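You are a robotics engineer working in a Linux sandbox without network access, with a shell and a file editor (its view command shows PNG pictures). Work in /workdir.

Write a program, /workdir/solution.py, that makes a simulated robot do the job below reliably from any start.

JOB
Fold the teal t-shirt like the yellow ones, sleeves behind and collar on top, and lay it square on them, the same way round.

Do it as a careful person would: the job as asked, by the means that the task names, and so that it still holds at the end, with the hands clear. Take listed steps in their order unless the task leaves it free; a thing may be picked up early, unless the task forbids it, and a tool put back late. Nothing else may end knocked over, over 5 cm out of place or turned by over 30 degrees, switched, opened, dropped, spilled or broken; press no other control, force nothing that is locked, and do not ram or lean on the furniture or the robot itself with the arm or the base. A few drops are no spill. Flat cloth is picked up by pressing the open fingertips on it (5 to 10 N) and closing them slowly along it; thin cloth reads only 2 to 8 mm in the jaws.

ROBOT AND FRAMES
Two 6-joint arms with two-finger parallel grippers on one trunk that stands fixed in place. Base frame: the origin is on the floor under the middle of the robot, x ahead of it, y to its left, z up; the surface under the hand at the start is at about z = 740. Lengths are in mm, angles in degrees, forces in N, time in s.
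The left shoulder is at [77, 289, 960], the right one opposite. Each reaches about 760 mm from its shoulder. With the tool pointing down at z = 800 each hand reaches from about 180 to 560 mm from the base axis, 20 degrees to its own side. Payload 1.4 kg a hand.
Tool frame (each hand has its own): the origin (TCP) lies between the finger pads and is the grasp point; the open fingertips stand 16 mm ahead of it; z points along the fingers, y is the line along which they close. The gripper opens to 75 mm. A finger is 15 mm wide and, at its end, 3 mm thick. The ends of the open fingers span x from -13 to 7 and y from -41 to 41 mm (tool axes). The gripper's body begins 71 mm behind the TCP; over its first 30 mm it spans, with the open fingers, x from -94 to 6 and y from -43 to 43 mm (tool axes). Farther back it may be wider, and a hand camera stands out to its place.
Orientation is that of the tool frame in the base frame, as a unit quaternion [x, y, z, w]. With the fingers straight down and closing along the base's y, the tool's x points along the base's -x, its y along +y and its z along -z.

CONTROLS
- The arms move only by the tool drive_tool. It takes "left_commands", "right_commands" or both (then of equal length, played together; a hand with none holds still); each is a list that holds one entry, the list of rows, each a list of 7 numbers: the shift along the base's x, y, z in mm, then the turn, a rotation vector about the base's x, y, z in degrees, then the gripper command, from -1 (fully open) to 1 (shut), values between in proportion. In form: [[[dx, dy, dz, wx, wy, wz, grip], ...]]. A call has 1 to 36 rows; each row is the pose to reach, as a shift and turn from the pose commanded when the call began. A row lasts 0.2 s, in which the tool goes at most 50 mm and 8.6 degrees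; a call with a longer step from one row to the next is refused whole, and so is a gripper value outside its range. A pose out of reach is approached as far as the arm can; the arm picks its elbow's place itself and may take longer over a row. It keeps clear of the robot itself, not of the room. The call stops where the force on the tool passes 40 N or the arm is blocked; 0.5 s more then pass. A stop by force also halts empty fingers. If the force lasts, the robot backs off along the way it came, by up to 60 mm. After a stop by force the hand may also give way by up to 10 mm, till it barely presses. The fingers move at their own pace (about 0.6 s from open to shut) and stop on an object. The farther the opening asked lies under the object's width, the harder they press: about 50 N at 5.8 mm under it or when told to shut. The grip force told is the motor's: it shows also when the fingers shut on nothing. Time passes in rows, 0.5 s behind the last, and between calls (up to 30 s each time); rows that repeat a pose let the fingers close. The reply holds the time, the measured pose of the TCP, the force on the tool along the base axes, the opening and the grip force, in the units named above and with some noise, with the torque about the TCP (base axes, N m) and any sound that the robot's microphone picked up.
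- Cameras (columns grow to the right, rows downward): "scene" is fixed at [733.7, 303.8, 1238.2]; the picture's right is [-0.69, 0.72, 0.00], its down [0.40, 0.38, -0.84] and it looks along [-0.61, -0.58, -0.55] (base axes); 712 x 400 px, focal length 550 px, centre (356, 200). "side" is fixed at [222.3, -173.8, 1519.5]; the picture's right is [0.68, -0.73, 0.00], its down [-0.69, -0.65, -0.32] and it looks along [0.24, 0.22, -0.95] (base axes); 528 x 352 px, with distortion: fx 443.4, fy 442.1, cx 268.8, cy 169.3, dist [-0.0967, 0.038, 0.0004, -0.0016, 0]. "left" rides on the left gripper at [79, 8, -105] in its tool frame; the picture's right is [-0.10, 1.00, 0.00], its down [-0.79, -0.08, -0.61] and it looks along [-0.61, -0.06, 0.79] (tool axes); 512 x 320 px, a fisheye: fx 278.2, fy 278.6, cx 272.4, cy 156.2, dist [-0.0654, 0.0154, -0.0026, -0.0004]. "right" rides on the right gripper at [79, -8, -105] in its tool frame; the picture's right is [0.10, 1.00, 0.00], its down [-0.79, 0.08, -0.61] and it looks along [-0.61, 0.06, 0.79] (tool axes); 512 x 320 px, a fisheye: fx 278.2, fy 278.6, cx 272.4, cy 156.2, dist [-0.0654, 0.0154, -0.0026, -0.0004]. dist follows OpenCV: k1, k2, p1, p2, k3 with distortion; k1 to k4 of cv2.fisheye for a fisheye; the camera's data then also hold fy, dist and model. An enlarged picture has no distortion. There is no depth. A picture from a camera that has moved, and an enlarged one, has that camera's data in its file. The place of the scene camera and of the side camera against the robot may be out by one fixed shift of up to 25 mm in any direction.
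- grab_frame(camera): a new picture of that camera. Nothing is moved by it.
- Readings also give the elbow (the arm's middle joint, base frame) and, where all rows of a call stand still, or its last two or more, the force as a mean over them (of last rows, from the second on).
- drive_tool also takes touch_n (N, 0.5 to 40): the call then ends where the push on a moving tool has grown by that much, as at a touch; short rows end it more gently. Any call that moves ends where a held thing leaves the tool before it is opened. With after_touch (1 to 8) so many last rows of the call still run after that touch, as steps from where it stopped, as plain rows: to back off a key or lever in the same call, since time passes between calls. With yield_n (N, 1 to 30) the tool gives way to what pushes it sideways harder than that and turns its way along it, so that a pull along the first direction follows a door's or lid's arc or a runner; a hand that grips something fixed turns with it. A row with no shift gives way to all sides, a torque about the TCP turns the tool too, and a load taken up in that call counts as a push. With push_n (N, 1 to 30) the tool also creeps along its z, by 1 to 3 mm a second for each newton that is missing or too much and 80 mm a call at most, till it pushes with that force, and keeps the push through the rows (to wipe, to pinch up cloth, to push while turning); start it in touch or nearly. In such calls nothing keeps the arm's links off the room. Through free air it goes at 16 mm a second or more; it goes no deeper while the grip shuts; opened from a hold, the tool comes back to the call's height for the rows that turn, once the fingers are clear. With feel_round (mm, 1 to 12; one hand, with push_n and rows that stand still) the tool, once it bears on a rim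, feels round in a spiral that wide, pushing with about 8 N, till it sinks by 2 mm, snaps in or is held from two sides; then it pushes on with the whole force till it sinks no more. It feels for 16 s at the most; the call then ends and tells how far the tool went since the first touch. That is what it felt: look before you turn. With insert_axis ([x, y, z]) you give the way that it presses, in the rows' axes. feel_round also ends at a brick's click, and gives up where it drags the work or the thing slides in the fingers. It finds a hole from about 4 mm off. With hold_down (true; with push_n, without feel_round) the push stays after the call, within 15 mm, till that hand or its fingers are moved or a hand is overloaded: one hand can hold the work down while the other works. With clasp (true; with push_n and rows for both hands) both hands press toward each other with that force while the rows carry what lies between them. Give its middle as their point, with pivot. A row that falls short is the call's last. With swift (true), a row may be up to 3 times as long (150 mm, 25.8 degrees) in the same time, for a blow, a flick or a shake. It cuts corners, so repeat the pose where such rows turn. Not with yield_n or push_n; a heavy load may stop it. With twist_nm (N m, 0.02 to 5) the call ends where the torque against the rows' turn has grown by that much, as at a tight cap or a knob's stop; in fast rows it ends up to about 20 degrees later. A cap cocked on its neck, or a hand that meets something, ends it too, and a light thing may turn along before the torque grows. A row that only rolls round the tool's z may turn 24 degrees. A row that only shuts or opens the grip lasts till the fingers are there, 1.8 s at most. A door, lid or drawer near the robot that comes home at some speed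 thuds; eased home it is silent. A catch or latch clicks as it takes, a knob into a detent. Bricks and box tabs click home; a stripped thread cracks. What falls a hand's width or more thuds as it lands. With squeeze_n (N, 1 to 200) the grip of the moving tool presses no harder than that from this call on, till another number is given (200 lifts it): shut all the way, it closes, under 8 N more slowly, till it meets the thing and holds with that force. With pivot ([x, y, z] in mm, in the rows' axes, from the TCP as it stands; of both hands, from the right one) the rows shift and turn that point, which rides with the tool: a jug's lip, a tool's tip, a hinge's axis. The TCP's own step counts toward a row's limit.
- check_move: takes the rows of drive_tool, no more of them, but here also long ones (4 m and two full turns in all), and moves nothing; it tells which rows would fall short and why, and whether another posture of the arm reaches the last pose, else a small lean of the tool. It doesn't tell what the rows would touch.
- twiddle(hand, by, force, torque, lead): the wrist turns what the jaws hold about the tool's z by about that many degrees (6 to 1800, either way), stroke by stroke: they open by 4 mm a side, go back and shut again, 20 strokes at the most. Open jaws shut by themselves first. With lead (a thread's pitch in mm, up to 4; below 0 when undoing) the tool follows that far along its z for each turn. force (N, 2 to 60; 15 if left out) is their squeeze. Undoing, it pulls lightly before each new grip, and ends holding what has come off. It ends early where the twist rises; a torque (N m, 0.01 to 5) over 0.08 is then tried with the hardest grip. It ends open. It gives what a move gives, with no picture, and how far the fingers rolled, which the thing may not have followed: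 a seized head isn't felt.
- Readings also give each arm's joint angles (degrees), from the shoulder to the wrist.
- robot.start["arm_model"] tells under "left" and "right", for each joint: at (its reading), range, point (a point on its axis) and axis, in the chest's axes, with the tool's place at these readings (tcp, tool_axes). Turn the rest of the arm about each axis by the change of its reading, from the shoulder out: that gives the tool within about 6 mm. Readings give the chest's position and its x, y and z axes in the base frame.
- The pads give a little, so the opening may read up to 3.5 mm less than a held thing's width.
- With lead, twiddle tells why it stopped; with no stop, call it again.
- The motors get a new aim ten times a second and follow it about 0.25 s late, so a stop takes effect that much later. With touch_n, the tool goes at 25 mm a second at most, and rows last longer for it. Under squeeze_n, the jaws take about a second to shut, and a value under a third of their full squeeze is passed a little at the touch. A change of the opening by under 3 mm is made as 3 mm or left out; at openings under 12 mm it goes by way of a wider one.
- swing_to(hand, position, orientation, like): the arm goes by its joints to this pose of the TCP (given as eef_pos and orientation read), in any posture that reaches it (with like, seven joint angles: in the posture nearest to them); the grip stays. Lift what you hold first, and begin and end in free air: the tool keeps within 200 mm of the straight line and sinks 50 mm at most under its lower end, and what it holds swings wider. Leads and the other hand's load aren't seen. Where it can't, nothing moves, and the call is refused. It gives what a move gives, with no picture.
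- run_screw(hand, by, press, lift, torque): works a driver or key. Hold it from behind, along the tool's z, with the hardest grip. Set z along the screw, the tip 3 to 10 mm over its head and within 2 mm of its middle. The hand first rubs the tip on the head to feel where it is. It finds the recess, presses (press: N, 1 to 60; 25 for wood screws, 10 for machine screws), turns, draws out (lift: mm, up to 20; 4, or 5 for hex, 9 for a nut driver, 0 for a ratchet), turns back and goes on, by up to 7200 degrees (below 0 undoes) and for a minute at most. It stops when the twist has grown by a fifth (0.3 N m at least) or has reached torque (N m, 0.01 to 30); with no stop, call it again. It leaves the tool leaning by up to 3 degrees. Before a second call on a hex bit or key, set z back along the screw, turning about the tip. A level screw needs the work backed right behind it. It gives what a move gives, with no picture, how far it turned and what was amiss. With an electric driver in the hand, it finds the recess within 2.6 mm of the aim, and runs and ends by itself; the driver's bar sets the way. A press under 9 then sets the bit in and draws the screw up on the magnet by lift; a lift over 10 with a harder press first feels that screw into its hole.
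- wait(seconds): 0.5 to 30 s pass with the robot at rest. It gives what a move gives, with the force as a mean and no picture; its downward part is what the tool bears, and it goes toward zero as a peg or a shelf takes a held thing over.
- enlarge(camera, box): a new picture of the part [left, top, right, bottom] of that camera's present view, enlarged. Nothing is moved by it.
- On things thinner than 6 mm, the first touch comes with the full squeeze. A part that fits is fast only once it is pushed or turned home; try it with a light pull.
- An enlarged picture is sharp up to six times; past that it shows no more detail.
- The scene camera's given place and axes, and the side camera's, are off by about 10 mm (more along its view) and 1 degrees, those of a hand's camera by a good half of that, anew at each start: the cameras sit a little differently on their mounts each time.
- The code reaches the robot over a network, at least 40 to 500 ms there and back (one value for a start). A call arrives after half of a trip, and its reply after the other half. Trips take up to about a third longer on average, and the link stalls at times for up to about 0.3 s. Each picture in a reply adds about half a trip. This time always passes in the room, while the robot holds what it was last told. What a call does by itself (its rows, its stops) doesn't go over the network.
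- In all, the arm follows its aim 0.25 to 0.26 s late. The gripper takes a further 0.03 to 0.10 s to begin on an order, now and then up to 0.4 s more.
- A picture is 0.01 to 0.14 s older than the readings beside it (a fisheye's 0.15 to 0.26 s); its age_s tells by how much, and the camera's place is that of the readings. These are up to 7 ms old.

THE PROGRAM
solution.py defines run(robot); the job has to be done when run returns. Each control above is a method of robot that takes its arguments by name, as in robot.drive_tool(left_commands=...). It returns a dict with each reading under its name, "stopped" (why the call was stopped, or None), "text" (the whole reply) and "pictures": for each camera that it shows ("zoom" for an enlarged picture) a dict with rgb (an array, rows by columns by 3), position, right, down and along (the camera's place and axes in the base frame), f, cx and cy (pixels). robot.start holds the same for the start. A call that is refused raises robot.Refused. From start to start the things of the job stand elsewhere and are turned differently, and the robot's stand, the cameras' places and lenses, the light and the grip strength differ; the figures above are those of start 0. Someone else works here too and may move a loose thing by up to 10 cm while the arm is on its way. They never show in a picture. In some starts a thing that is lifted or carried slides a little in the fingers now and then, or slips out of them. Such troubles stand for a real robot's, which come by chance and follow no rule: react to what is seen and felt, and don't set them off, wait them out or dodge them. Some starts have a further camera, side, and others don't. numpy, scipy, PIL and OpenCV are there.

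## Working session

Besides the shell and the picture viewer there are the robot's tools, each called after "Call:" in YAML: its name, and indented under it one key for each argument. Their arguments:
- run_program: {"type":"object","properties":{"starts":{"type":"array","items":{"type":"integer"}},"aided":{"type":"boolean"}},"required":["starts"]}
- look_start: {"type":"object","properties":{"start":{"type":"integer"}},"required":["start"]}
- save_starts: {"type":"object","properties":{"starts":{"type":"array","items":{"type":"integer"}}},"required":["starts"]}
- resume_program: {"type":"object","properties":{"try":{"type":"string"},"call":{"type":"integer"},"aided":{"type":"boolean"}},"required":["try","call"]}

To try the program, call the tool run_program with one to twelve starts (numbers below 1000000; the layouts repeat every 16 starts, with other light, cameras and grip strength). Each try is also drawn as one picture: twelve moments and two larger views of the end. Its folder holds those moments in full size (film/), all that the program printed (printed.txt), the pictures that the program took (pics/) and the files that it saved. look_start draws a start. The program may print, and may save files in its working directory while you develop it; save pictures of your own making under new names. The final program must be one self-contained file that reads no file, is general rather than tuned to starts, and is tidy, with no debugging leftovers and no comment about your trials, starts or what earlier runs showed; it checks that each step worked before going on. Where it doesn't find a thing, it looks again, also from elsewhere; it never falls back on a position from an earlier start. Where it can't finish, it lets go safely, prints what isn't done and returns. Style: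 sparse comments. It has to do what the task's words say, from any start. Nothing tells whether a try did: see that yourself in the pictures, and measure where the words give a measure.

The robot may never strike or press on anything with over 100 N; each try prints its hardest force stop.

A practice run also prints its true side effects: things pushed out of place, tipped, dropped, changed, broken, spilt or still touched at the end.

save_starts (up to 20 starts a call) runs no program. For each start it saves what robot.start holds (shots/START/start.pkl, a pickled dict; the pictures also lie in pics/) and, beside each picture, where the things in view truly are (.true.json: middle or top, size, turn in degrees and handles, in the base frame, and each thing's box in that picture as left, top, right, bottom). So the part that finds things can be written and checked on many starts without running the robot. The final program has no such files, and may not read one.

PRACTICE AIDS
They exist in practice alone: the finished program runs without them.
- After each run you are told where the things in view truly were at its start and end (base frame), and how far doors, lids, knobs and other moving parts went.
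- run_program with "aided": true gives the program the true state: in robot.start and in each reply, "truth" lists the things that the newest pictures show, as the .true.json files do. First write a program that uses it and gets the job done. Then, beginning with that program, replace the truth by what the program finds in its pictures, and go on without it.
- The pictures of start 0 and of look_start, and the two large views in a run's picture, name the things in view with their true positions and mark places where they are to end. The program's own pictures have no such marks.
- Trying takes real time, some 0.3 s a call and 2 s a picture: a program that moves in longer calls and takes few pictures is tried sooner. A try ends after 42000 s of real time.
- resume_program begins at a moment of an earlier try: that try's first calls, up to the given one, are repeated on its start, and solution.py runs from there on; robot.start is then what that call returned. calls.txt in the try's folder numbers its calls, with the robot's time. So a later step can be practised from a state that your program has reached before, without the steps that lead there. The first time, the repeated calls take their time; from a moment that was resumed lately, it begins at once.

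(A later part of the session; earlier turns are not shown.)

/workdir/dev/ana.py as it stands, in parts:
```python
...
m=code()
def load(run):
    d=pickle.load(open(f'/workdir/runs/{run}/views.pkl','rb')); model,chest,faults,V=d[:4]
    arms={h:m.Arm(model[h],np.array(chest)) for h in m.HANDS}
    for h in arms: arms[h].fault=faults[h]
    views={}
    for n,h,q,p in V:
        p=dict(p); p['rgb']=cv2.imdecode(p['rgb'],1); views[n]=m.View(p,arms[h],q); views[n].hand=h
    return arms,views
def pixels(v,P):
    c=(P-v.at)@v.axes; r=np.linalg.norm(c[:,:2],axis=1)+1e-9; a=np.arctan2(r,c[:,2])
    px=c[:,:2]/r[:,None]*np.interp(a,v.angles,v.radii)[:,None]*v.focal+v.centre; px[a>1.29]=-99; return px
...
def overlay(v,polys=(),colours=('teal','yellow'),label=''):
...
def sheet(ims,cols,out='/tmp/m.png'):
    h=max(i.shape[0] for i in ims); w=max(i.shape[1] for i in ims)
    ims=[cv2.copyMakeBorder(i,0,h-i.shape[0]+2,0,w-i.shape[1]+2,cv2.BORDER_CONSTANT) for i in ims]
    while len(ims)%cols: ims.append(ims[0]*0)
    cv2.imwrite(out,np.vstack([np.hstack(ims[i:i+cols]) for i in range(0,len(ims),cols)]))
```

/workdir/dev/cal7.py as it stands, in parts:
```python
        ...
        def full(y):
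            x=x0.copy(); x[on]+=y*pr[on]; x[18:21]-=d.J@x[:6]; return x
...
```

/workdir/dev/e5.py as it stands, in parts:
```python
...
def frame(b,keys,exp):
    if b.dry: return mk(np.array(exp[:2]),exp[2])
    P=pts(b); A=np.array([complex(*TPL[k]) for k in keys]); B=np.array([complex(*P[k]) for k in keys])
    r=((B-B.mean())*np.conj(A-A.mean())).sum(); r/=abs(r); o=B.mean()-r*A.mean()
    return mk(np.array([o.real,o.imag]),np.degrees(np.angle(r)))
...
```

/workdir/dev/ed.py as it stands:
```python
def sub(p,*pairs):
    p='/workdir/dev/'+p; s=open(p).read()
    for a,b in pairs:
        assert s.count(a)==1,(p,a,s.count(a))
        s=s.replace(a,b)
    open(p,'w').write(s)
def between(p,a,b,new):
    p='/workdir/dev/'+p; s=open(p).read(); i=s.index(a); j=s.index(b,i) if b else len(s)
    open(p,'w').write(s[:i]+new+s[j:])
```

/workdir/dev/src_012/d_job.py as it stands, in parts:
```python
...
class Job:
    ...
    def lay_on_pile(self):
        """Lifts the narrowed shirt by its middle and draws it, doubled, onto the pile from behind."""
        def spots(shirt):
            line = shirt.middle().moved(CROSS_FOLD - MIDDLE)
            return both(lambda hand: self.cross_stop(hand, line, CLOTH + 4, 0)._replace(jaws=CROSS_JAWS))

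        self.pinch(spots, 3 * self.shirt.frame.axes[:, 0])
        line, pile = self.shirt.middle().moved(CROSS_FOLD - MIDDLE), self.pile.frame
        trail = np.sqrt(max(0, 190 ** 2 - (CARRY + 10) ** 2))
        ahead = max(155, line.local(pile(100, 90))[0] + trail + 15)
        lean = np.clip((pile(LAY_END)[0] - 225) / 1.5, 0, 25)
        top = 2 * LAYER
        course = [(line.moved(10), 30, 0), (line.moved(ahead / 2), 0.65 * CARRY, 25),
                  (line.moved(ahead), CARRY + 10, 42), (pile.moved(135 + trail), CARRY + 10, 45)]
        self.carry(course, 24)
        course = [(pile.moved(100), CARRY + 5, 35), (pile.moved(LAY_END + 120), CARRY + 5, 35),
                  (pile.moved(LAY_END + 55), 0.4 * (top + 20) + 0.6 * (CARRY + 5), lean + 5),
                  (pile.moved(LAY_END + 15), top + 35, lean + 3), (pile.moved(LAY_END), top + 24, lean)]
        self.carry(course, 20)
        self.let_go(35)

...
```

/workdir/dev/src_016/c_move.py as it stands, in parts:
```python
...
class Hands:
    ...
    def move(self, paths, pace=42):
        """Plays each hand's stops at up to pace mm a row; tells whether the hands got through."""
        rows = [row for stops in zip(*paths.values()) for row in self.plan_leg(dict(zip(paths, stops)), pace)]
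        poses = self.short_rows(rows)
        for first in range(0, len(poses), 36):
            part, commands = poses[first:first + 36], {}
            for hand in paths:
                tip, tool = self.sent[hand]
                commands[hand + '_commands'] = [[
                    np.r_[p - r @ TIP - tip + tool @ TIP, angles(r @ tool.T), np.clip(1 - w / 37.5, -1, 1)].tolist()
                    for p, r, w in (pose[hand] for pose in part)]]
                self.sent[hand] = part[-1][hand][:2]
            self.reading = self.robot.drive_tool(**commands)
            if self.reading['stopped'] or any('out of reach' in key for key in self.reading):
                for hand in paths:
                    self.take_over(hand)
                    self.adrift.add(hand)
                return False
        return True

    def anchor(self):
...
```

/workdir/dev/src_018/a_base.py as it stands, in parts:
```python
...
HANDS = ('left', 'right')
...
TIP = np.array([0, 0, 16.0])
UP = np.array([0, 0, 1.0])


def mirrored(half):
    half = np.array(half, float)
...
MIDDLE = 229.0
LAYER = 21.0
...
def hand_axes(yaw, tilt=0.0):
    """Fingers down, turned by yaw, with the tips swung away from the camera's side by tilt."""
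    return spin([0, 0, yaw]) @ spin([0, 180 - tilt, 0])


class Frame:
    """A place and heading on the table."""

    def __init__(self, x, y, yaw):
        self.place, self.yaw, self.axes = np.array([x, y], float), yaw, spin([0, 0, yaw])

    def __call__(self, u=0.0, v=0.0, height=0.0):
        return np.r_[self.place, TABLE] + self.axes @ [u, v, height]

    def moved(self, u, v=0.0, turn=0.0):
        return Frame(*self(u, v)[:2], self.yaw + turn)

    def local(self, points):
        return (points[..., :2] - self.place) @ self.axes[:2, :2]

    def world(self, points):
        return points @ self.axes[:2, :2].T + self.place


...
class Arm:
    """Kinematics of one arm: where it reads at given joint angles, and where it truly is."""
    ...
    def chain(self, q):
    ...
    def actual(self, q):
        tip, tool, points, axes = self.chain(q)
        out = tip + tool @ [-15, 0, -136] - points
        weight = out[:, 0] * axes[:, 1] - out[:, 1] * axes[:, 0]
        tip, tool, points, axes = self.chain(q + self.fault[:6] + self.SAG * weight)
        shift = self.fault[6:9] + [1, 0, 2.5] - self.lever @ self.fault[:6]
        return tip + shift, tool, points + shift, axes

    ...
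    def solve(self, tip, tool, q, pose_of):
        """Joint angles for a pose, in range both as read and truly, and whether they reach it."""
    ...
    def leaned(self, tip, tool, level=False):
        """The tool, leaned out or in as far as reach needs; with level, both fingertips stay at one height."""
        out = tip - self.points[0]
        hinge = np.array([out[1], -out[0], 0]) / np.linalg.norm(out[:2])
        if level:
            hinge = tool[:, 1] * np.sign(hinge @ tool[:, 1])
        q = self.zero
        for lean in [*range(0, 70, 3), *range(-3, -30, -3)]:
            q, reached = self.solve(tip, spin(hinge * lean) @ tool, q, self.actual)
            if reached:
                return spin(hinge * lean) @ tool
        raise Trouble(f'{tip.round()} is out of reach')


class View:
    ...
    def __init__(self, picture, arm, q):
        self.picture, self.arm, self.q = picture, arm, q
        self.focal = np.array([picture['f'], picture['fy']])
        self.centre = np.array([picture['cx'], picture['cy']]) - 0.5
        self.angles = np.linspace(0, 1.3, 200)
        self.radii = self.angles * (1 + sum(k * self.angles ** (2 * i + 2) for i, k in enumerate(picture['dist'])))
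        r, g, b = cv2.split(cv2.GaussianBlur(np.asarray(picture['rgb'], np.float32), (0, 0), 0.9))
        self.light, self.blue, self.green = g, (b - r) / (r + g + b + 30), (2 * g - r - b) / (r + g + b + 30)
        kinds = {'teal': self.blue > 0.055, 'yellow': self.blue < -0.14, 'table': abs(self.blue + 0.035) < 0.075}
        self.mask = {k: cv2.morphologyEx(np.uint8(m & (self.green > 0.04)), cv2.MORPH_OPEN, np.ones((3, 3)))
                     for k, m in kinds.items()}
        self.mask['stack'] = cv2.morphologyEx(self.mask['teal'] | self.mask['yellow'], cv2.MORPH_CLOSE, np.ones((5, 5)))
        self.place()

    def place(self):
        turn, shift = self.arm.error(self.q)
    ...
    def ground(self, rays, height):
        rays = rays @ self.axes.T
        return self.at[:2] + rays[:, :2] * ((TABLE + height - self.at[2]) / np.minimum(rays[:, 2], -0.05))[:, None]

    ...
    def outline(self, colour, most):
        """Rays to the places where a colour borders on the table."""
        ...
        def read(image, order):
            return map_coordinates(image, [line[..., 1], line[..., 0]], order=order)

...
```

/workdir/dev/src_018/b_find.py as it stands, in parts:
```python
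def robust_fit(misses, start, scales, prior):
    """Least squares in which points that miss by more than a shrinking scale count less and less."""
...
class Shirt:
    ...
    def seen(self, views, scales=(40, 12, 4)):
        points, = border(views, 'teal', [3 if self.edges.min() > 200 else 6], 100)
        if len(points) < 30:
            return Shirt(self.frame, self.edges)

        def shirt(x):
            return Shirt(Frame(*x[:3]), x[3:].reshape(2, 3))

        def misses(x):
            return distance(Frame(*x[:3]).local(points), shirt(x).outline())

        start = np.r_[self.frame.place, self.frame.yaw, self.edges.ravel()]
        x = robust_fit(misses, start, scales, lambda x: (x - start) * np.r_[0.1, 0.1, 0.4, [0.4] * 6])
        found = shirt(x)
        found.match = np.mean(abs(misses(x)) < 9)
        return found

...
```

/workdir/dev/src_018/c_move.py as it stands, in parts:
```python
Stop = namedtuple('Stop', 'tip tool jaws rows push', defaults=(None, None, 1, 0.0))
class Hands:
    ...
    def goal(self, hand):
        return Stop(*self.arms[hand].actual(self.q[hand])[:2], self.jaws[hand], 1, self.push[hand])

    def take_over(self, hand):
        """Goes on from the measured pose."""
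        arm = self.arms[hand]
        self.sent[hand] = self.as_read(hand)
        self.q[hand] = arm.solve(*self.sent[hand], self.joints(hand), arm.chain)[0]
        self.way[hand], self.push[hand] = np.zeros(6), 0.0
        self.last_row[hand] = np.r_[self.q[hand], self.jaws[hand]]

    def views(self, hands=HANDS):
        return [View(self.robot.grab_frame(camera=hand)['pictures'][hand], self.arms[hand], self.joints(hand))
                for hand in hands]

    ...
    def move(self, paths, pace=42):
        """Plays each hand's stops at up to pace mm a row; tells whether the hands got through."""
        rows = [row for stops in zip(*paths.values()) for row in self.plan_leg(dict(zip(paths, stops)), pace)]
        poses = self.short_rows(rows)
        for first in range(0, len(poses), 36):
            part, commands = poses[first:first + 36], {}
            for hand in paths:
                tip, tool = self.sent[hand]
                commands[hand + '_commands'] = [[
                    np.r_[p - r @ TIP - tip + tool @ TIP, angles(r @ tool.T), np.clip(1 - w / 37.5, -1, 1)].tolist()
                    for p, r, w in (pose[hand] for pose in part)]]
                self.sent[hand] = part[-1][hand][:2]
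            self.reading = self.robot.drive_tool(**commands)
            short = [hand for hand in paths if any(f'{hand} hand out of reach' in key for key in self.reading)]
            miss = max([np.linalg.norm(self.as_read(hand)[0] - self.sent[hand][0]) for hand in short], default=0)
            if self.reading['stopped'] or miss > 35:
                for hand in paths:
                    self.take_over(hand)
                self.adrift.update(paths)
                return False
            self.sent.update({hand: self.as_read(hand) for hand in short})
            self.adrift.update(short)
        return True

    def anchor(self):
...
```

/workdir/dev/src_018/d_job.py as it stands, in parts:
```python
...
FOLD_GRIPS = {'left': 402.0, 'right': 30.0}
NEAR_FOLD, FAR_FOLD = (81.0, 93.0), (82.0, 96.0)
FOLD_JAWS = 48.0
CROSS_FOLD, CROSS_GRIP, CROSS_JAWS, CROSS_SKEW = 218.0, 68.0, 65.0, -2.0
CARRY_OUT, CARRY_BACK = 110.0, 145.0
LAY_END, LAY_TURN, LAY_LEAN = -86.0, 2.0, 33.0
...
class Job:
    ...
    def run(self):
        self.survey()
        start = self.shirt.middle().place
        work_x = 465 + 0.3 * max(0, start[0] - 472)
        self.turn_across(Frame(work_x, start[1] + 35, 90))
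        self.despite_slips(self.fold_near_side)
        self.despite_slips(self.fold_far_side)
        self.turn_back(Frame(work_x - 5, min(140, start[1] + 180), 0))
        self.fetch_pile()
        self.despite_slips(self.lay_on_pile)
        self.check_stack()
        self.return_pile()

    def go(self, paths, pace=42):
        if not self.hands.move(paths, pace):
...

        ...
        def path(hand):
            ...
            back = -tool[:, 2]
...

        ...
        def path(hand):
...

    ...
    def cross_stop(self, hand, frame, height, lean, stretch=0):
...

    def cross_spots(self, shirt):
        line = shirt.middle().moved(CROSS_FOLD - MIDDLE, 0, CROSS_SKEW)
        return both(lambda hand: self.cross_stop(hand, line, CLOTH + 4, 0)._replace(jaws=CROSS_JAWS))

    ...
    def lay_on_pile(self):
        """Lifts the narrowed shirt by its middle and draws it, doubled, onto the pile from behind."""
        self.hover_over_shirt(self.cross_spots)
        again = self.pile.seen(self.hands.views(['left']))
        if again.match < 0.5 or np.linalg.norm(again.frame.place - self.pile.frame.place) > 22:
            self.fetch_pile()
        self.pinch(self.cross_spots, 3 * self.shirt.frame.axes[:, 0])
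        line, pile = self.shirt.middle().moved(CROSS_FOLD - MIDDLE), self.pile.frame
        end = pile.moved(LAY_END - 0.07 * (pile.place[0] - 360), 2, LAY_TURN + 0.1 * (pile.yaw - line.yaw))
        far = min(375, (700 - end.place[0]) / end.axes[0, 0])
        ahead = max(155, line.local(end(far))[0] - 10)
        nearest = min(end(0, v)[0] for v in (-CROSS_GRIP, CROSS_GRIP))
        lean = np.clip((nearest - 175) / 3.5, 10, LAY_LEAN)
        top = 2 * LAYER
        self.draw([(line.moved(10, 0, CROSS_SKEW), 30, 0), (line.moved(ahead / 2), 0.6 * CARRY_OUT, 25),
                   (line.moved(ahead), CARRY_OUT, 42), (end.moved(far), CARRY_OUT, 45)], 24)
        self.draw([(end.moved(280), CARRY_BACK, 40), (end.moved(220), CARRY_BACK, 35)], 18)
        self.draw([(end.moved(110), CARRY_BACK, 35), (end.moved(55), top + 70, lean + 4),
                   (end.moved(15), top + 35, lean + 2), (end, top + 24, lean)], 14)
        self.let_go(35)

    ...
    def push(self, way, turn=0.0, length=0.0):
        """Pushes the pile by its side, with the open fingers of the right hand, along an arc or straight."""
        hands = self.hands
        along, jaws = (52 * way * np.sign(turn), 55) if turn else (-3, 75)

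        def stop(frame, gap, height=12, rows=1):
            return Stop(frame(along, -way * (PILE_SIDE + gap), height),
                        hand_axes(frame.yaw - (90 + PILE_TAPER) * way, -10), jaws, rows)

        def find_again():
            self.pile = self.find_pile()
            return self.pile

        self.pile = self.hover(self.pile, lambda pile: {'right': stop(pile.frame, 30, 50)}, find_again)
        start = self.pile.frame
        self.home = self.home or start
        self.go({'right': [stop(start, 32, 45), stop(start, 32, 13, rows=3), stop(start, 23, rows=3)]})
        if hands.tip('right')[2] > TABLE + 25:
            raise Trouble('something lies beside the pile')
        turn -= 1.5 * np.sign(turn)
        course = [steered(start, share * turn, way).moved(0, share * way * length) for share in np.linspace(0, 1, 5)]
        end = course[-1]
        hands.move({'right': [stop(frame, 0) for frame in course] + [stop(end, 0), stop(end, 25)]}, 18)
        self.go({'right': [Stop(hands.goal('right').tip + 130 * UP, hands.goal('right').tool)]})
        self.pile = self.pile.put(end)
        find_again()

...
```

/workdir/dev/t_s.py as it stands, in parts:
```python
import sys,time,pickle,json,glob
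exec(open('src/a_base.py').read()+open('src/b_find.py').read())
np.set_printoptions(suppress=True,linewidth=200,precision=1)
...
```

```bash
cd /workdir; sed -E 's/row3=tip;  (left|right) hand would fall short: //; s/(row [0-9]+)(, [0-9]+)+/\1../' runs/019_start1015/printed.txt | cut -c1-190 | head -27
```

```text
## push z752 right [ 280. -370.  752.] row 11.. (row 11: the arm would meet the robot's body; short by 4.0 mm and 0.0 degrees; no clear posture reaches the last pose from here)
## push z790 right [ 280. -370.  790.] row 11.. (row 11: the arm would meet the robot's body; short by 4.0 mm and 0.0 degrees; no clear posture reaches the last pose from here)
## push z830 right [ 280. -370.  830.] row 16.. (row 16: the arm would meet the robot's body; short by 5.0 mm and 0.0 degrees; no clear posture reaches the last pose from here)
## push z752 right [ 280. -325.  752.] row 10.. (row 10: the arm would meet the robot's body; short by 5.0 mm and 0.0 degrees; no clear posture reaches the last pose from here)
## push z790 right [ 280. -325.  790.] row 10.. (row 10: the arm would meet the robot's body; short by 5.0 mm and 0.0 degrees; no clear posture reaches the last pose from here)
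## push z830 right [ 280. -325.  830.] row 16.. (row 16: the arm would meet the robot's body; short by 5.0 mm and 0.0 degrees; no clear posture reaches the last pose from here)
## push z752 right [ 280. -280.  752.] row 10.. (row 10: the arm would meet the robot's body; short by 5.0 mm and 0.0 degrees; no clear posture reaches the last pose from here)
## push z790 right [ 280. -280.  790.] row 10.. (row 10: the arm would meet the robot's body; short by 5.0 mm and 0.0 degrees; no clear posture reaches the last pose from here)
## push z830 right [ 280. -280.  830.] row 16.. (row 16: the arm would meet the robot's body; short by 5.0 mm and 0.0 degrees; no clear posture reaches the last pose from here)
## push z752 right [ 280. -200.  752.] row 10.. (row 10: the arm would meet the robot's body; short by 5.0 mm and 0.0 degrees; no clear posture reaches the last pose from here)
## push z790 right [ 280. -200.  790.] row 10.. (row 10: the arm would meet the robot's body; short by 5.0 mm and 0.0 degrees; no clear posture reaches the last pose from here)
## push z830 right [ 280. -200.  830.] row 16.. (row 16: the arm would meet the robot's body; short by 5.0 mm and 0.0 degrees; no clear posture reaches the last pose from here)
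## push jaws0 right [ 280. -325.  752.] row 10.. (row 10: the arm would meet the robot's body; short by 5.0 mm and 0.0 degrees; no clear posture reaches the last pose from here)
## push jaws30 right [ 280. -325.  752.] row 10.. (row 10: the arm would meet the robot's body; short by 5.0 mm and 0.0 degrees; no clear posture reaches the last pose from here)
## push jaws75 right [ 280. -325.  752.] row 10.. (row 10: the arm would meet the robot's body; short by 5.0 mm and 0.0 degrees; no clear posture reaches the last pose from here)
## push lean6 right [ 280. -325.  752.] row 11.. (row 11: the arm would meet the robot's body; short by 4.0 mm and 0.0 degrees; no clear posture reaches the last pose from here)
## push lean12 right [ 280. -325.  752.] row 13.. (row 13: the arm would meet the robot's body; short by 7.0 mm and 0.0 degrees; no clear posture reaches the last pose from here)
## push lean20 right [ 280. -325.  752.] row 15.. (row 15: the arm would meet the robot's body; short by 6.0 mm and 0.0 degrees; no clear posture reaches the last pose from here)
## push tilt0 right [ 280. -325.  752.] row 11.. (row 11: the arm would meet the robot's body; short by 7.0 mm and 0.0 degrees; no clear posture reaches the last pose from here)
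## push tilt-20 right [ 280. -325.  752.] row 10.. (row 10: the arm would meet the robot's body; short by 7.0 mm and 0.0 degrees; no clear posture reaches the last pose from here)
## push yaw-94 right [ 280. -325.  752.] row 13.. (row 13: the arm would meet the robot's body; short by 5.0 mm and 0.0 degrees; no clear posture reaches the last pose from here)
## push yaw-84 right [ 280. -325.  752.] row 15.. (row 15: the arm would meet the robot's body; short by 6.0 mm and 0.0 degrees; no clear posture reaches the last pose from here)
## push back right [ 280. -100.  752.] row 13.. (row 13: the arm would meet the robot's body; short by 4.0 mm and 0.0 degrees; no clear posture reaches the last pose from here)
## push back right [ 280. -200.  752.] row 13.. (row 13: the arm would meet the robot's body; short by 4.0 mm and 0.0 degrees; no clear posture reaches the last pose from here)
## push back right [ 280. -300.  752.] row 13.. (row 13: the arm would meet the robot's body; short by 4.0 mm and 0.0 degrees; no clear posture reaches the last pose from here)
## nearfold left [320. 150. 752.] row 1.. (row 1: joint 4 at its end (1 is at the shoulder); short by 45.0 mm and 33.0 degrees; another posture of the arm reaches the last pose)
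## nearfold left [320. 220. 752.] row 1.. (row 1: joint 4 at its end (1 is at the shoulder); short by 25.0 mm and 31.0 degrees; another posture of the arm reaches the last pose)
```

```bash
cd /workdir/dev; cat t_b.py; OMP_NUM_THREADS=1 python3 t_b.py 018 narrowed 10 1008 1009 1010 1012 1013 1016 1017 1019 1021 1022 1015 | cut -c1-250
```

```text
from ana import *
import re
tag=sys.argv[1]; key=sys.argv[2]; ims=[]
for s in sys.argv[3:]:
    run=f'{tag}_start{s}'; L=open(f'/workdir/runs/{run}/log.txt').read().split('\n')
    k=[i for i,l in enumerate(L) if 'FOUND' in l and key in l]
    if not k: continue
    i=k[-1]; n=int(re.match(r'\[(\d+)\]',L[i-1]).group(1)); x,y,yaw=map(float,re.search(r'mid=\[\s*(\S+)\s+(\S+?)\s*\] (\S+)',L[i]).groups())
    arms,V=load(run); print(s,L[0],L[i][L[i].index('mid'):])
    wide=300 if 'one side' in key or 'open' in key else 140
    box=(x-wide,x+wide,y-270,y+270) if yaw>45 else (x-270,x+270,y-wide,y+wide); S=0.95 if wide<200 else 0.7
    a,b=[top(V[n+j],748,box,S) for j in(1,2)]; w=a.shape[1]//2
    im=np.hstack([a[:,:w],b[:,w:]]); F=m.Frame(x,y,yaw)
    draw(im,F.world(np.array([[-229,-92],[229,-92],[229,92],[-229,92.]])),box,S); cv2.putText(im,s,(4,16),0,0.6,(0,0,255),2); ims.append(im)
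sheet(ims,max(1,1600//ims[0].shape[1]))
10 start [] {} mid=[464. 137.] 1.6 edges=[[73, 88, 91], [104, 86, 92]] match=0.77
1008 start [] {} mid=[464. 109.] -0.0 edges=[[100, 90, 80], [95, 91, 101]] match=0.84
1009 start [] {} mid=[470. 135.] 0.7 edges=[[94, 98, 88], [96, 79, 86]] match=0.83
1010 start [] {} mid=[481. 147.] 0.3 edges=[[95, 97, 94], [82, 90, 94]] match=0.81
1012 start [] {} mid=[464. 145.] -1.7 edges=[[90, 101, 92], [86, 91, 90]] match=0.88
1013 start [] {} mid=[476. 142.] -1.6 edges=[[88, 89, 91], [91, 86, 76]] match=0.91
1016 start [] {} mid=[473. 145.] -1.0 edges=[[88, 91, 86], [84, 86, 87]] match=0.90
1017 start [] {} mid=[465. 119.] -1.3 edges=[[85, 80, 78], [79, 90, 88]] match=0.85
1019 start [] {} mid=[468. 111.] 0.3 edges=[[104, 59, 105], [73, 77, 79]] match=0.79
1021 start [] {} mid=[478. 144.] 1.2 edges=[[98, 97, 89], [100, 100, 111]] match=0.78
1022 start [] {} mid=[459. 143.] -1.2 edges=[[100, 92, 92], [83, 86, 90]] match=0.81
1015 start [] {} mid=[463. 146.] 0.2 edges=[[97, 89, 84], [89, 91, 96]] match=0.81
```

View /tmp/m.png

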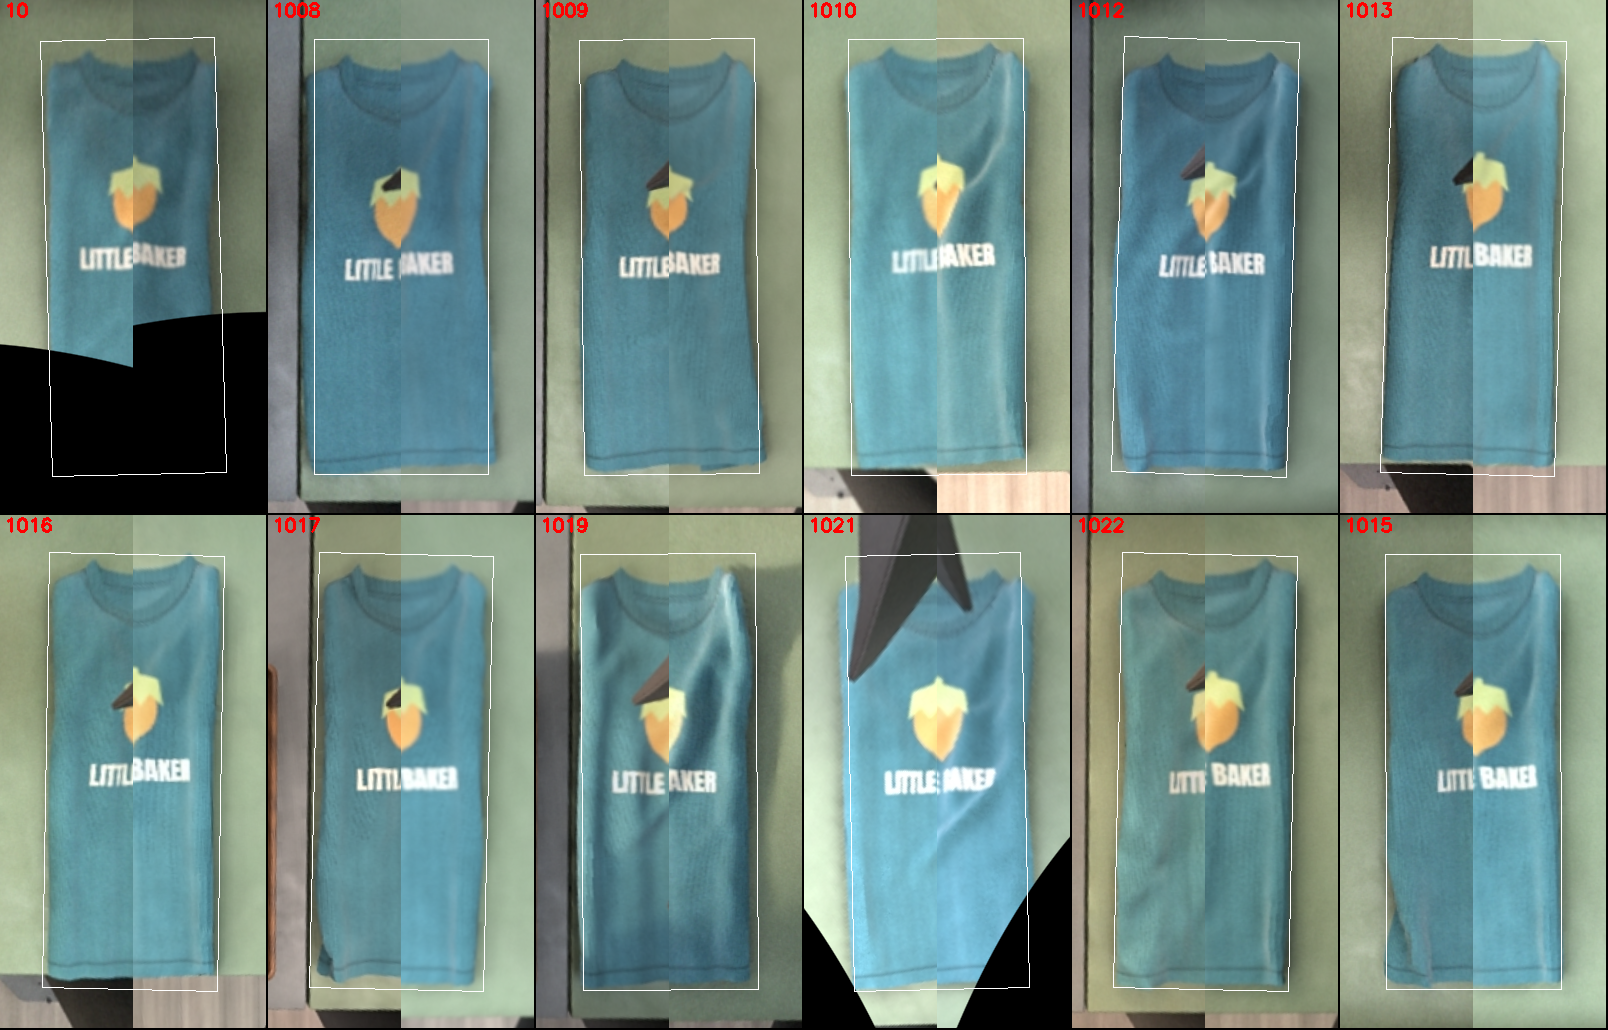

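```bash
cd /workdir/dev; cat > t_o.py <<'E'
from ana import *
import re
tag=sys.argv[1]; key=sys.argv[2]; ims=[]
for s in sys.argv[3:]:
    run=f'{tag}_start{s}'; L=open(f'/workdir/runs/{run}/log.txt').read().split('\n')
    i=[i for i,l in enumerate(L) if 'FOUND' in l and key in l][-1]; n=int(re.match(r'\[(\d+)\]',L[i-1]).group(1))
    arms,V=load(run)
    for j in(1,2): ims.append(overlay(V[n+j],colours=('teal',),label=f'{s} {n+j}'))
sheet(ims,3 if len(ims)>4 else 2)
E
OMP_NUM_THREADS=1 python3 t_o.py 018 narrowed 1019 1008 1021; grep -E "hover shirt|narrowed" ../runs/018_start1019/log.txt | tail -4
```

```text
      hover shirt hem=[ 413. -268.] yaw=91.5 mid=[403. -39.] 91.2 edges=[[88, 93, 101], [78, 87, 95]] match=0.89
   FOUND the narrowed shirt shirt hem=[239. 102.] yaw=0.7 mid=[468. 111.] 0.3 edges=[[104, 59, 105], [73, 77, 79]] match=0.79
      hover shirt hem=[233.  91.] yaw=1.4 mid=[461. 101.] 0.7 edges=[[116, 8, 116], [67, 68, 77]] match=0.62
      hover shirt hem=[232.  92.] yaw=1.5 mid=[461. 102.] 0.4 edges=[[116, 15, 112], [68, 70, 78]] match=0.66
```

View /tmp/m.png

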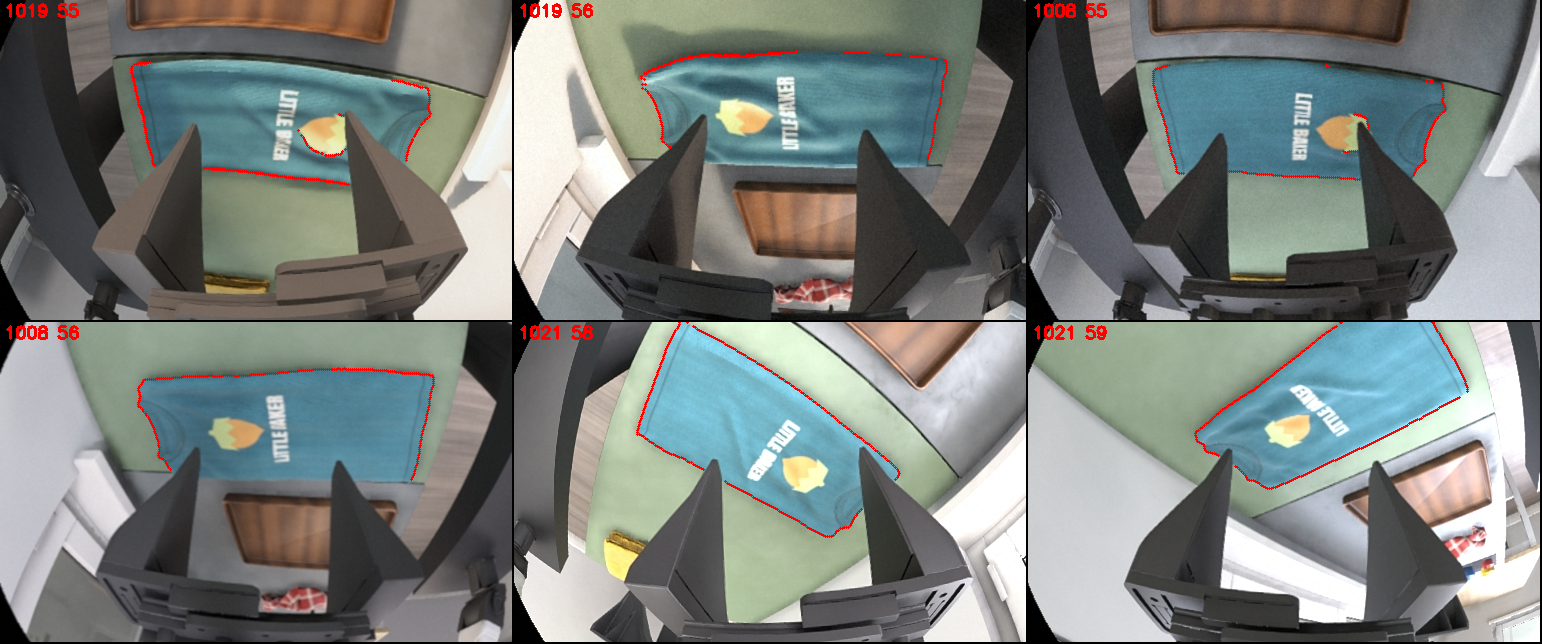

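```bash
cd /workdir/dev; cat > t_f.py <<'E'
from ana import *
import re,os
from scipy.ndimage import map_coordinates as mc
rows=[]
for run in sorted(os.path.basename(p) for p in glob.glob('/workdir/runs/01[68]_*')):
    L=open(f'/workdir/runs/{run}/log.txt').read().split('\n')
    k=[i for i,l in enumerate(L) if 'FOUND' in l and ('narrowed' in l or 'both sides' in l)]
    if not k: continue
    arms,V=load(run); o=run
    for i in k:
        n=int(re.match(r'\[(\d+)\]',L[i-1]).group(1)); x,y,yaw=map(float,re.search(r'mid=\[\s*(\S+)\s+(\S+?)\s*\] (\S+)',L[i]).groups()); F=m.Frame(x,y,yaw)
        ns=[n+1,n+2]; j=[j for j in range(i,len(L)) if 'hover shirt' in L[j]][:1]
        if j: h=int(re.match(r'\[(\d+)\]',L[j[0]-1]).group(1)); ns+=[h+1,h+2]
        for c in ns:
            v=V[c]; r=v.outline('teal',2000)
            if not len(r): continue
            p=F.local(v.ground(r,6)); bad=(abs(p[:,1])<55)&(abs(p[:,0])<170)
            cnt,lab,st,ce=cv2.connectedComponentsWithStats(v.mask['table']); size=st[:,4].copy(); size[0]=0
            big=cv2.dilate(np.float32(size[lab]),np.ones((11,11))); px=pixels(v,v.at+100*r@v.axes.T); s=big[px[:,1].round().astype(int).clip(0,319),px[:,0].round().astype(int).clip(0,511)]
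            rows.append(np.c_[bad,s,np.full(len(s),c>n+2)]); o+=f' {bad.sum()}/{len(bad)}'
    print(o)
R=np.vstack(rows)
for hov in(0,1):
    for b in(0,1):
        s=R[(R[:,0]==b)&(R[:,2]==hov),1]; print('hover',hov,'bad',b,len(s),np.percentile(s,[1,5,10,25,50,75,90,99]).round())
E
OMP_NUM_THREADS=1 python3 t_f.py
```

```text
016_start0 0/278 0/293 14/226 0/324 53/348 0/269 42/436 0/332
016_start10 0/183 18/200 67/279 16/283 0/239 0/240 30/486 0/405
016_start12 0/294 0/294 62/257 18/313 32/350 0/333 59/552 0/460
016_start13 34/315 0/279 25/243 0/301 15/329 0/330 36/489 43/498
016_start15 0/285 0/278 65/283 2/297 0/267 0/250 36/489 41/484
016_start2 0/252 0/283 5/214 13/275 14/256 0/298 45/351 0/424
016_start3 0/287 0/295 67/283 7/317 31/341 0/330 42/508 0/394
016_start4 31/310 0/288 72/293 0/321 14/330 0/318 35/489 0/331
016_start5 0/300 0/290 2/210 0/309 26/294 0/305 49/453 0/391
016_start6 33/313 0/275 65/276 0/326 3/308 0/318 25/454 40/447
016_start7 0/284 11/319 68/271 4/270 12/310 1/337 43/457 75/490
016_start9 0/289 0/293 68/290 0/331 15/290 0/263 35/471 0/325
018_start10 0/279 0/281 64/283 7/289 0/200 0/181 35/488 0/403
018_start1008 28/306 0/285 65/286 9/347 20/204 0/244 50/399 0/321
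018_start1009 0/285 0/292 67/287 13/345 10/315 0/353 33/480 0/446
018_start1010 0/288 29/319 94/326 2/260 27/309 0/307 35/445 35/409
018_start1012 0/300 0/283 65/275 0/298 19/338 0/333 42/377 0/355
018_start1013 0/272 0/272 66/289 7/279 6/267 0/288 25/348 0/408
018_start1015 0/291 0/286 59/265 15/307 16/332 0/332
018_start1016 28/296 0/300 60/270 9/305 4/263 0/289 24/420 41/470
018_start1017 17/292 0/294 62/271 11/360 13/309 0/234 17/467 46/367
018_start1019 0/284 0/296 62/281 0/329 30/217 0/241 72/332 56/367
018_start1021 0/296 0/287 70/296 5/259 0/273 0/242 36/508 0/432
018_start1022 42/332 7/306 63/276 0/331 28/341 0/332 137/526 0/441
hover 0 bad 0 27129 [  531.  5271. 11849. 23337. 36588. 43410. 46290. 54437.]
hover 0 bad 1 667 [   21.    81.   110.   308.   599.   731. 15760. 17155.]
hover 1 bad 0 30856 [  372.  2173.  5447. 15301. 23139. 31899. 38364. 53882.]
hover 1 bad 1 2875 [2.4000e+01 1.2800e+02 2.5300e+02 6.7200e+02 1.4520e+03 2.8300e+03
 3.0270e+03 4.8983e+04]
```

```bash
cd /workdir/dev; cat > e_tmp.py <<'E'
from ed import *
sub('src/a_base.py',
("UP = np.array([0, 0, 1.0])\n","UP = np.array([0, 0, 1.0])\nPLATE_EDGE = np.array([165.0, 850.0])\nGRIPPER_BODY = np.array([[x, y, z] for x in (-94, 6) for y in (-43, 43) for z in (-87, -117)])\n"),
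("class Frame:\n",'''def plate_gap(tip, tool):
    """The gap between the gripper's body and the plate that the arms stand on."""
    corners = tip + GRIPPER_BODY @ tool.T
    return np.linalg.norm(np.maximum(corners[:, ::2] - PLATE_EDGE, 0), axis=1).min()


class Frame:
'''),
("as far as reach needs;","as far as reach and room need;"),
("            if reached:\n","            if reached and min(plate_gap(*pose_of(q)[:2]) for pose_of in (self.chain, self.actual)) > 27:\n"),
("        self.place()\n\n    def place","""        # Pale parts of a print have the table's colour, but are small.
        _, labels, stats, _ = cv2.connectedComponentsWithStats(self.mask['table'])
        self.mask['table'][stats[labels, cv2.CC_STAT_AREA] < 3500] = 0
        self.place()

    def place"""))
sub('src/b_find.py',
("""        start = np.r_[self.frame.place, self.frame.yaw, self.edges.ravel()]
        x = robust_fit(misses, start, scales, lambda x: (x - start) * np.r_[0.1, 0.1, 0.4, [0.4] * 6])
""","""        def prior(x):
            bows = x[3:].reshape(2, 3) @ [-0.5, 1, -0.5]
            return np.r_[(x - start) * np.r_[0.1, 0.1, 0.4, [0.4] * 6], bows]

        start = np.r_[self.frame.place, self.frame.yaw, self.edges.ravel()]
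        x = robust_fit(misses, start, scales, prior)
"""))
between('src/c_move.py',"            short = [hand","        return True\n","""            if self.reading['stopped'] or any('out of reach' in key for key in self.reading):
                for hand in paths:
                    self.take_over(hand)
                self.adrift.update(paths)
                miss = max(np.linalg.norm(self.sent[hand][0] - poses[-1][hand][0]) for hand in paths)
                return miss < 30 and not self.reading['stopped']
""")
sub('src/c_move.py',("tells whether the hands got through.","tells whether the hands got there, or nearly."))
sub('src/d_job.py',
("(81.0, 93.0), (82.0, 96.0)","(81.0, 90.0), (82.0, 93.0)"),
("CROSS_FOLD, CROSS_GRIP, CROSS_JAWS, CROSS_SKEW = 218.0, 68.0, 65.0, -2.0","CROSS_FOLD, CROSS_GRIP, CROSS_JAWS = 218.0, 68.0, 65.0"),
("moved(CROSS_FOLD - MIDDLE, 0, CROSS_SKEW)","moved(CROSS_FOLD - MIDDLE)"),
("line.moved(10, 0, CROSS_SKEW)","line.moved(10)"),
("min(140, start[1] + 180)","min(140, start[1] + 160)"),
("(52 * way * np.sign(turn), 55)","(46 * way * np.sign(turn), 44)"),
("""        hands.move({'right': [stop(frame, 0) for frame in course] + [stop(end, 0), stop(end, 25)]}, 18)
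        self.go({'right': [Stop(hands.goal('right').tip + 130 * UP, hands.goal('right').tool)]})
""","""        hands.move({'right': [stop(frame, 0) for frame in course + [end]]}, 18)
        tip, tool = hands.goal('right')[:2]
        aside = tip - 30 * way * end.axes[:, 1]
        self.go({'right': [Stop(aside, tool, rows=2), Stop(aside + 130 * UP, tool)]})
"""))
E
python3 e_tmp.py; rm e_tmp.py; ./build.sh; export OMP_NUM_THREADS=1
(GAP=23 python3 dry2.py 0 1 2 3 4 5 6 7 > /tmp/d1.txt 2>&1 &  GAP=23 python3 dry2.py 8 9 10 11 12 13 14 15 > /tmp/d2.txt 2>&1; wait); grep -h -E "DRY|Not done|Error|total" /tmp/d1.txt /tmp/d2.txt | cut -c1-200 | tr '\n' ' '; echo; python3 dry3.py 0 9 11 7 10; cat t_f.py >/dev/null; python3 t_f.py | tail -16
```

```text
total 164.2 total 164.4 total 149.2 total 207.4 total 207.2 total 178.6 total 164.4 total 176.8 total 164.4 total 166.8 total 177.8 total 164.6 total 164.6 DRY t=141.6 rows=20 ikerr=0 gap=(18, 'grip', 'grip', 19) low=124 plate=24 qL=[ 70.  34. 101.  31. 104. -18.] qR=[ 20. -16. 164.   4.  70. -80.] DRY t=143.6 rows=6 ikerr=0 gap=(18, 'grip', 'grip', 0) low=125 plate=35 qL=[ 71.  22.  92.  50. 105. -17.] qR=[ 14. -36. 147.  42.  66. -87.] total 177.4 total 164.8 total 192.2 
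0 turn_acro.l:71/91/24 fold_near.l:109/66/30 fold_near.r:109/66/30 turn_back.l:82/93/21 lay_on_pi.l:73/126/25 lay_on_pi.r:73/126/25 []
9 turn_acro.l:71/91/24 fold_near.l:109/66/30 fold_near.r:109/66/30 turn_back.l:82/93/21 lay_on_pi.l:73/126/25 lay_on_pi.r:73/126/25 []
11 turn_acro.l:71/91/24 fold_near.l:109/66/30 fold_near.r:109/66/30 turn_back.l:82/93/21 lay_on_pi.l:73/126/25 lay_on_pi.r:73/126/25 []
7 turn_acro.r:50/90/33 fold_near.l:113/70/30 fold_near.r:109/66/30 lay_on_pi.l:73/126/25 lay_on_pi.r:73/126/25 []
10 turn_acro.r:50/90/33 fold_near.l:113/70/30 fold_near.r:109/66/30 lay_on_pi.l:73/126/25 lay_on_pi.r:73/126/25 []
018_start10 0/279 0/281 0/219 0/250 0/200 0/181 0/443 0/373
018_start1008 0/278 0/285 0/221 0/338 0/114 0/244 0/349 0/321
018_start1009 0/285 0/292 0/220 0/329 0/305 0/284 0/387 0/389
018_start1010 0/288 0/290 94/326 0/238 0/261 0/284 0/375 0/314
018_start1012 0/300 0/239 0/161 0/268 0/319 0/271 0/333 0/332
018_start1013 0/272 0/239 65/288 0/263 0/256 0/260 0/253 0/377
018_start1015 0/291 0/244 0/206 0/276 0/316 0/332
018_start1016 0/250 0/239 0/208 0/286 0/256 0/263 0/313 0/355
018_start1017 0/275 0/294 0/209 0/344 0/296 0/234 0/374 0/321
018_start1019 0/284 0/296 0/219 0/329 0/187 0/241 0/260 0/311
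018_start1021 0/296 0/248 0/226 0/250 0/273 0/205 0/463 0/310
018_start1022 0/290 0/299 0/213 0/331 0/313 0/264 0/292 0/336
hover 0 bad 0 25932 [ 5396. 11101. 13258. 26771. 38451. 43442. 46420. 54437.]
hover 0 bad 1 76 [15760. 15760. 15760. 15760. 15760. 17155. 17155. 23858.]
hover 1 bad 0 28900 [ 4368.  5951.  8779. 18005. 24271. 32069. 38622. 53882.]
hover 1 bad 1 194 [ 3504.  3504.  3504.  3504.  4694.  4694. 48983. 48983.]
```

```bash
cd /workdir/dev; sed -e 's/^    pl=m.Hands.plan_leg.*/    ld=m.Arm.leaned; LOG=[]\n    def leaned(s,tip,tool,level=False):\n        r=ld(s,tip,tool,level); a=np.linalg.norm(m.angles(r@tool.T))\n        if a>0.1 and tip[0]<300 and tip[2]<900: LOG.append(f"{tip.round().astype(int).tolist()} by {a:.0f} gap0 {m.plate_gap(tip,tool):.0f}")\n        return r\n    m.Arm.leaned=leaned\n    pl=m.Hands.plan_leg; W={}/' -e 's/^    print(i,.*/    print(i,LOG)/' dry3.py > dry4.py; export OMP_NUM_THREADS=1; (python3 dry4.py 0 1 2 3 4 5 6 7 > /tmp/d1.txt 2>&1 & python3 dry4.py 8 9 10 11 12 13 14 15 > /tmp/d2.txt 2>&1; wait); cat /tmp/d1.txt /tmp/d2.txt | cut -c1-900
```

```text
0 []
1 []
2 ['[290, 296, 752] by 3 gap0 30']
3 []
4 ['[265, -169, 806] by 3 gap0 26']
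5 ['[290, 296, 752] by 3 gap0 30']
6 []
7 ['[290, 296, 752] by 3 gap0 30', '[252, -332, 752] by 3 gap0 27', '[250, -323, 752] by 6 gap0 20', '[247, -313, 752] by 12 gap0 14', '[246, -303, 752] by 15 gap0 9', '[246, -303, 752] by 15 gap0 9', '[240, -333, 752] by 3 gap0 25', '[253, -155, 817] by 3 gap0 28', '[238, -152, 806] by 12 gap0 15']
8 []
9 []
10 ['[290, 296, 752] by 3 gap0 30', '[253, -162, 806] by 9 gap0 18']
11 ['[291, -218, 806] by 3 gap0 36']
12 []
13 ['[256, -56, 806] by 15 gap0 17']
14 []
15 []
```

```bash
cd /workdir/dev; cat > a_tmp.py <<'E'
from ana import *
from ana import m
g=lambda x,z,R:round(m.plate_gap(np.array([x,0,z]),R))
ha,sp=m.hand_axes,m.spin
for n,row,z,R,x0 in[('push',10,752,ha(-104,-10),280),('push790',10,790,ha(-104,-10),280),('push830',16,830,ha(-104,-10),280),('l6',11,752,sp([0,6,0])@ha(-104,-10),280),('l12',13,752,sp([0,12,0])@ha(-104,-10),280),('l20',15,752,sp([0,20,0])@ha(-104,-10),280),('t0',11,752,ha(-104,0),280),('t-20',10,752,ha(-104,-20),280),('y94',13,752,ha(-94,-10),280),('y84',15,752,ha(-84,-10),280),('back',13,752,ha(94,-10),280),('lay20',14,806,sp([0,-20,0])@ha(-90,25),300),('lay33',10,806,sp([0,-33,0])@ha(-90,25),300)]:
    x=x0-5*(row-3); print(n,'fails',x,g(x,z,R),'passes',g(x+5,z,R))
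E
python3 a_tmp.py; rm a_tmp.py
```

```text
push fails 245 11 passes 16
push790 fails 245 15 passes 20
push830 fails 215 49 passes 49
l6 fails 240 15 passes 20
l12 fails 230 13 passes 18
l20 fails 220 15 passes 20
t0 fails 240 11 passes 16
t-20 fails 245 7 passes 12
y94 fails 230 14 passes 19
y84 fails 220 13 passes 18
back fails 230 14 passes 19
lay20 fails 245 19 passes 23
lay33 fails 265 21 passes 23
```

```bash
cd /workdir/dev; cat > e_tmp.py <<'E'
from ed import *
sub('src/a_base.py',("self.actual)) > 27:","self.actual)) > 22:"))
sub('src/d_job.py',
("""        nearest = min(end(0, v)[0] for v in (-CROSS_GRIP, CROSS_GRIP))
        lean = np.clip((nearest - 175) / 3.5, 10, LAY_LEAN)
        top = 2 * LAYER
""","""        top = 2 * LAYER
        lean = LAY_LEAN
        while lean > 10 and min(plate_gap(*self.cross_stop(hand, end, top + 24, lean)[:2]) for hand in HANDS) < 26:
            lean -= 1
"""))
E
python3 e_tmp.py; rm e_tmp.py; ./build.sh; export OMP_NUM_THREADS=1
(GAP=23 python3 dry2.py 0 1 2 3 4 5 6 7 > /tmp/d1.txt 2>&1 &  GAP=23 python3 dry2.py 8 9 10 11 12 13 14 15 > /tmp/d2.txt 2>&1; wait); grep -h -E "DRY|Not done|Error|total" /tmp/d1.txt /tmp/d2.txt | cut -c1-200 | tr '\n' ' '; echo; (F3=-5 F5=4 python3 dry4.py 4 7 10 13 > /tmp/d1.txt 2>&1 & F3=5 F5=-4 python3 dry4.py 4 7 10 13 > /tmp/d2.txt 2>&1; wait); cat /tmp/d1.txt /tmp/d2.txt | cut -c1-700; python3 dry4.py 7 13
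```

```text
total 164.4 total 164.4 total 149.2 total 207.4 total 207.2 total 178.6 total 164.4 total 176.6 total 164.4 total 166.8 total 177.6 total 164.6 total 164.6 total 177.2 total 164.8 total 192.2 
4 []
7 ['[250, -323, 752] by 3 gap0 20', '[247, -313, 752] by 6 gap0 14', '[246, -303, 752] by 9 gap0 9', '[246, -303, 752] by 9 gap0 9', '[240, -333, 752] by 6 gap0 16']
10 []
13 []
4 ['[290, 196, 752] by 9 gap0 30', '[300, -182, 752] by 3 gap0 39', '[265, -169, 806] by 6 gap0 26']
7 ['[290, 296, 752] by 9 gap0 30', '[300, -82, 752] by 6 gap0 39', '[253, -373, 785] by 6 gap0 33', '[253, -373, 753] by 6 gap0 32', '[254, -364, 752] by 6 gap0 32', '[255, -341, 752] by 3 gap0 34', '[252, -332, 752] by 9 gap0 27', '[250, -323, 752] by 12 gap0 20', '[247, -313, 752] by 15 gap0 14', '[246, -303, 752] by 21 gap0 9', '[246, -303, 752] by 21 gap0 9', '[240, -333, 752] by 3 gap0 34']
10 ['[290, 296, 752] by 9 gap0 30', '[300, -82, 752] by 6 gap0 39', '[265, -342, 752] by 3 gap0 33', '[265, -342, 752] by 3 gap0 33', '[260, -371, 752] by 3 gap0 33', '[253, -162, 806] by 3 gap0 26']
13 ['[290, 246, 752] by 6 gap0 30', '[300, -132, 752] by 3 gap0 39', '[256, -56, 806] by 3 gap0 26']
7 ['[290, 296, 752] by 3 gap0 30', '[250, -323, 752] by 3 gap0 20', '[247, -313, 752] by 9 gap0 14', '[246, -303, 752] by 12 gap0 9', '[246, -303, 752] by 12 gap0 9', '[240, -333, 752] by 3 gap0 20']
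13 []
```

```bash
cd /workdir/dev; cat > a_tmp.py <<'E'
from ana import *
import os
for run in sorted(os.path.basename(p) for p in glob.glob('/workdir/runs/018_*')):
    model,chest,faults,V=pickle.load(open(f'/workdir/runs/{run}/views.pkl','rb'))[:4]
    a=m.Arm(model['right'],np.array(chest)); a.fault=faults['right']
    q,ok=a.solve(np.array([237,-323,752.]),m.hand_axes(-104,-10),a.zero,a.actual)
    print(run,ok,a.chain(q)[0].round(),'gap read',round(m.plate_gap(*a.chain(q)[:2])),'true',round(m.plate_gap(*a.actual(q)[:2])),a.fault[3:6].round(1))
E
python3 a_tmp.py; rm a_tmp.py
```

```text
018_start10 True [ 226. -344.  752.] gap read 0 true 3 [ 8.9 -2.4 -0.8]
018_start1008 True [ 240. -314.  752.] gap read 9 true 3 [-1.9  2.7  3.4]
018_start1009 True [ 233. -321.  749.] gap read 4 true 3 [0.7 0.  4.6]
018_start1010 True [ 237. -327.  749.] gap read 0 true 3 [ 0.5  0.4 -1.2]
018_start1012 True [ 235. -324.  750.] gap read 1 true 3 [1.  0.5 2. ]
018_start1013 True [ 235. -319.  747.] gap read 5 true 3 [-1.7 -1.   0.6]
018_start1015 True [ 239. -314.  750.] gap read 10 true 3 [-2.3  1.7  3.5]
018_start1016 True [ 237. -323.  747.] gap read 3 true 3 [-1.6 -1.  -1.8]
018_start1017 True [ 239. -328.  750.] gap read 0 true 3 [ 0.6  1.7 -0.3]
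018_start1019 True [ 236. -326.  746.] gap read 0 true 3 [-0.5 -1.4 -1.8]
018_start1021 True [ 237. -318.  748.] gap read 6 true 3 [-2.2 -0.2  0.4]
018_start1022 True [ 244. -324.  748.] gap read 6 true 3 [-2.5  0.9 -4.2]
```

Call:
save_starts:
  starts: [2016,2019,2022,2028,2021,2026]

```text
shots/2016: start.pkl, pics/000_scene.true.json, pics/000_right.true.json, pics/000_left.true.json, pics/000_side.true.json
shots/2019: start.pkl, pics/000_scene.true.json, pics/000_right.true.json, pics/000_left.true.json, pics/000_side.true.json
shots/2022: start.pkl, pics/000_scene.true.json, pics/000_right.true.json, pics/000_left.true.json, pics/000_side.true.json
shots/2028: start.pkl, pics/000_scene.true.json, pics/000_right.true.json, pics/000_left.true.json, pics/000_side.true.json
shots/2021: start.pkl, pics/000_scene.true.json, pics/000_right.true.json, pics/000_left.true.json, pics/000_side.true.json
shots/2026: start.pkl, pics/000_scene.true.json, pics/000_right.true.json, pics/000_left.true.json, pics/000_side.true.json
```

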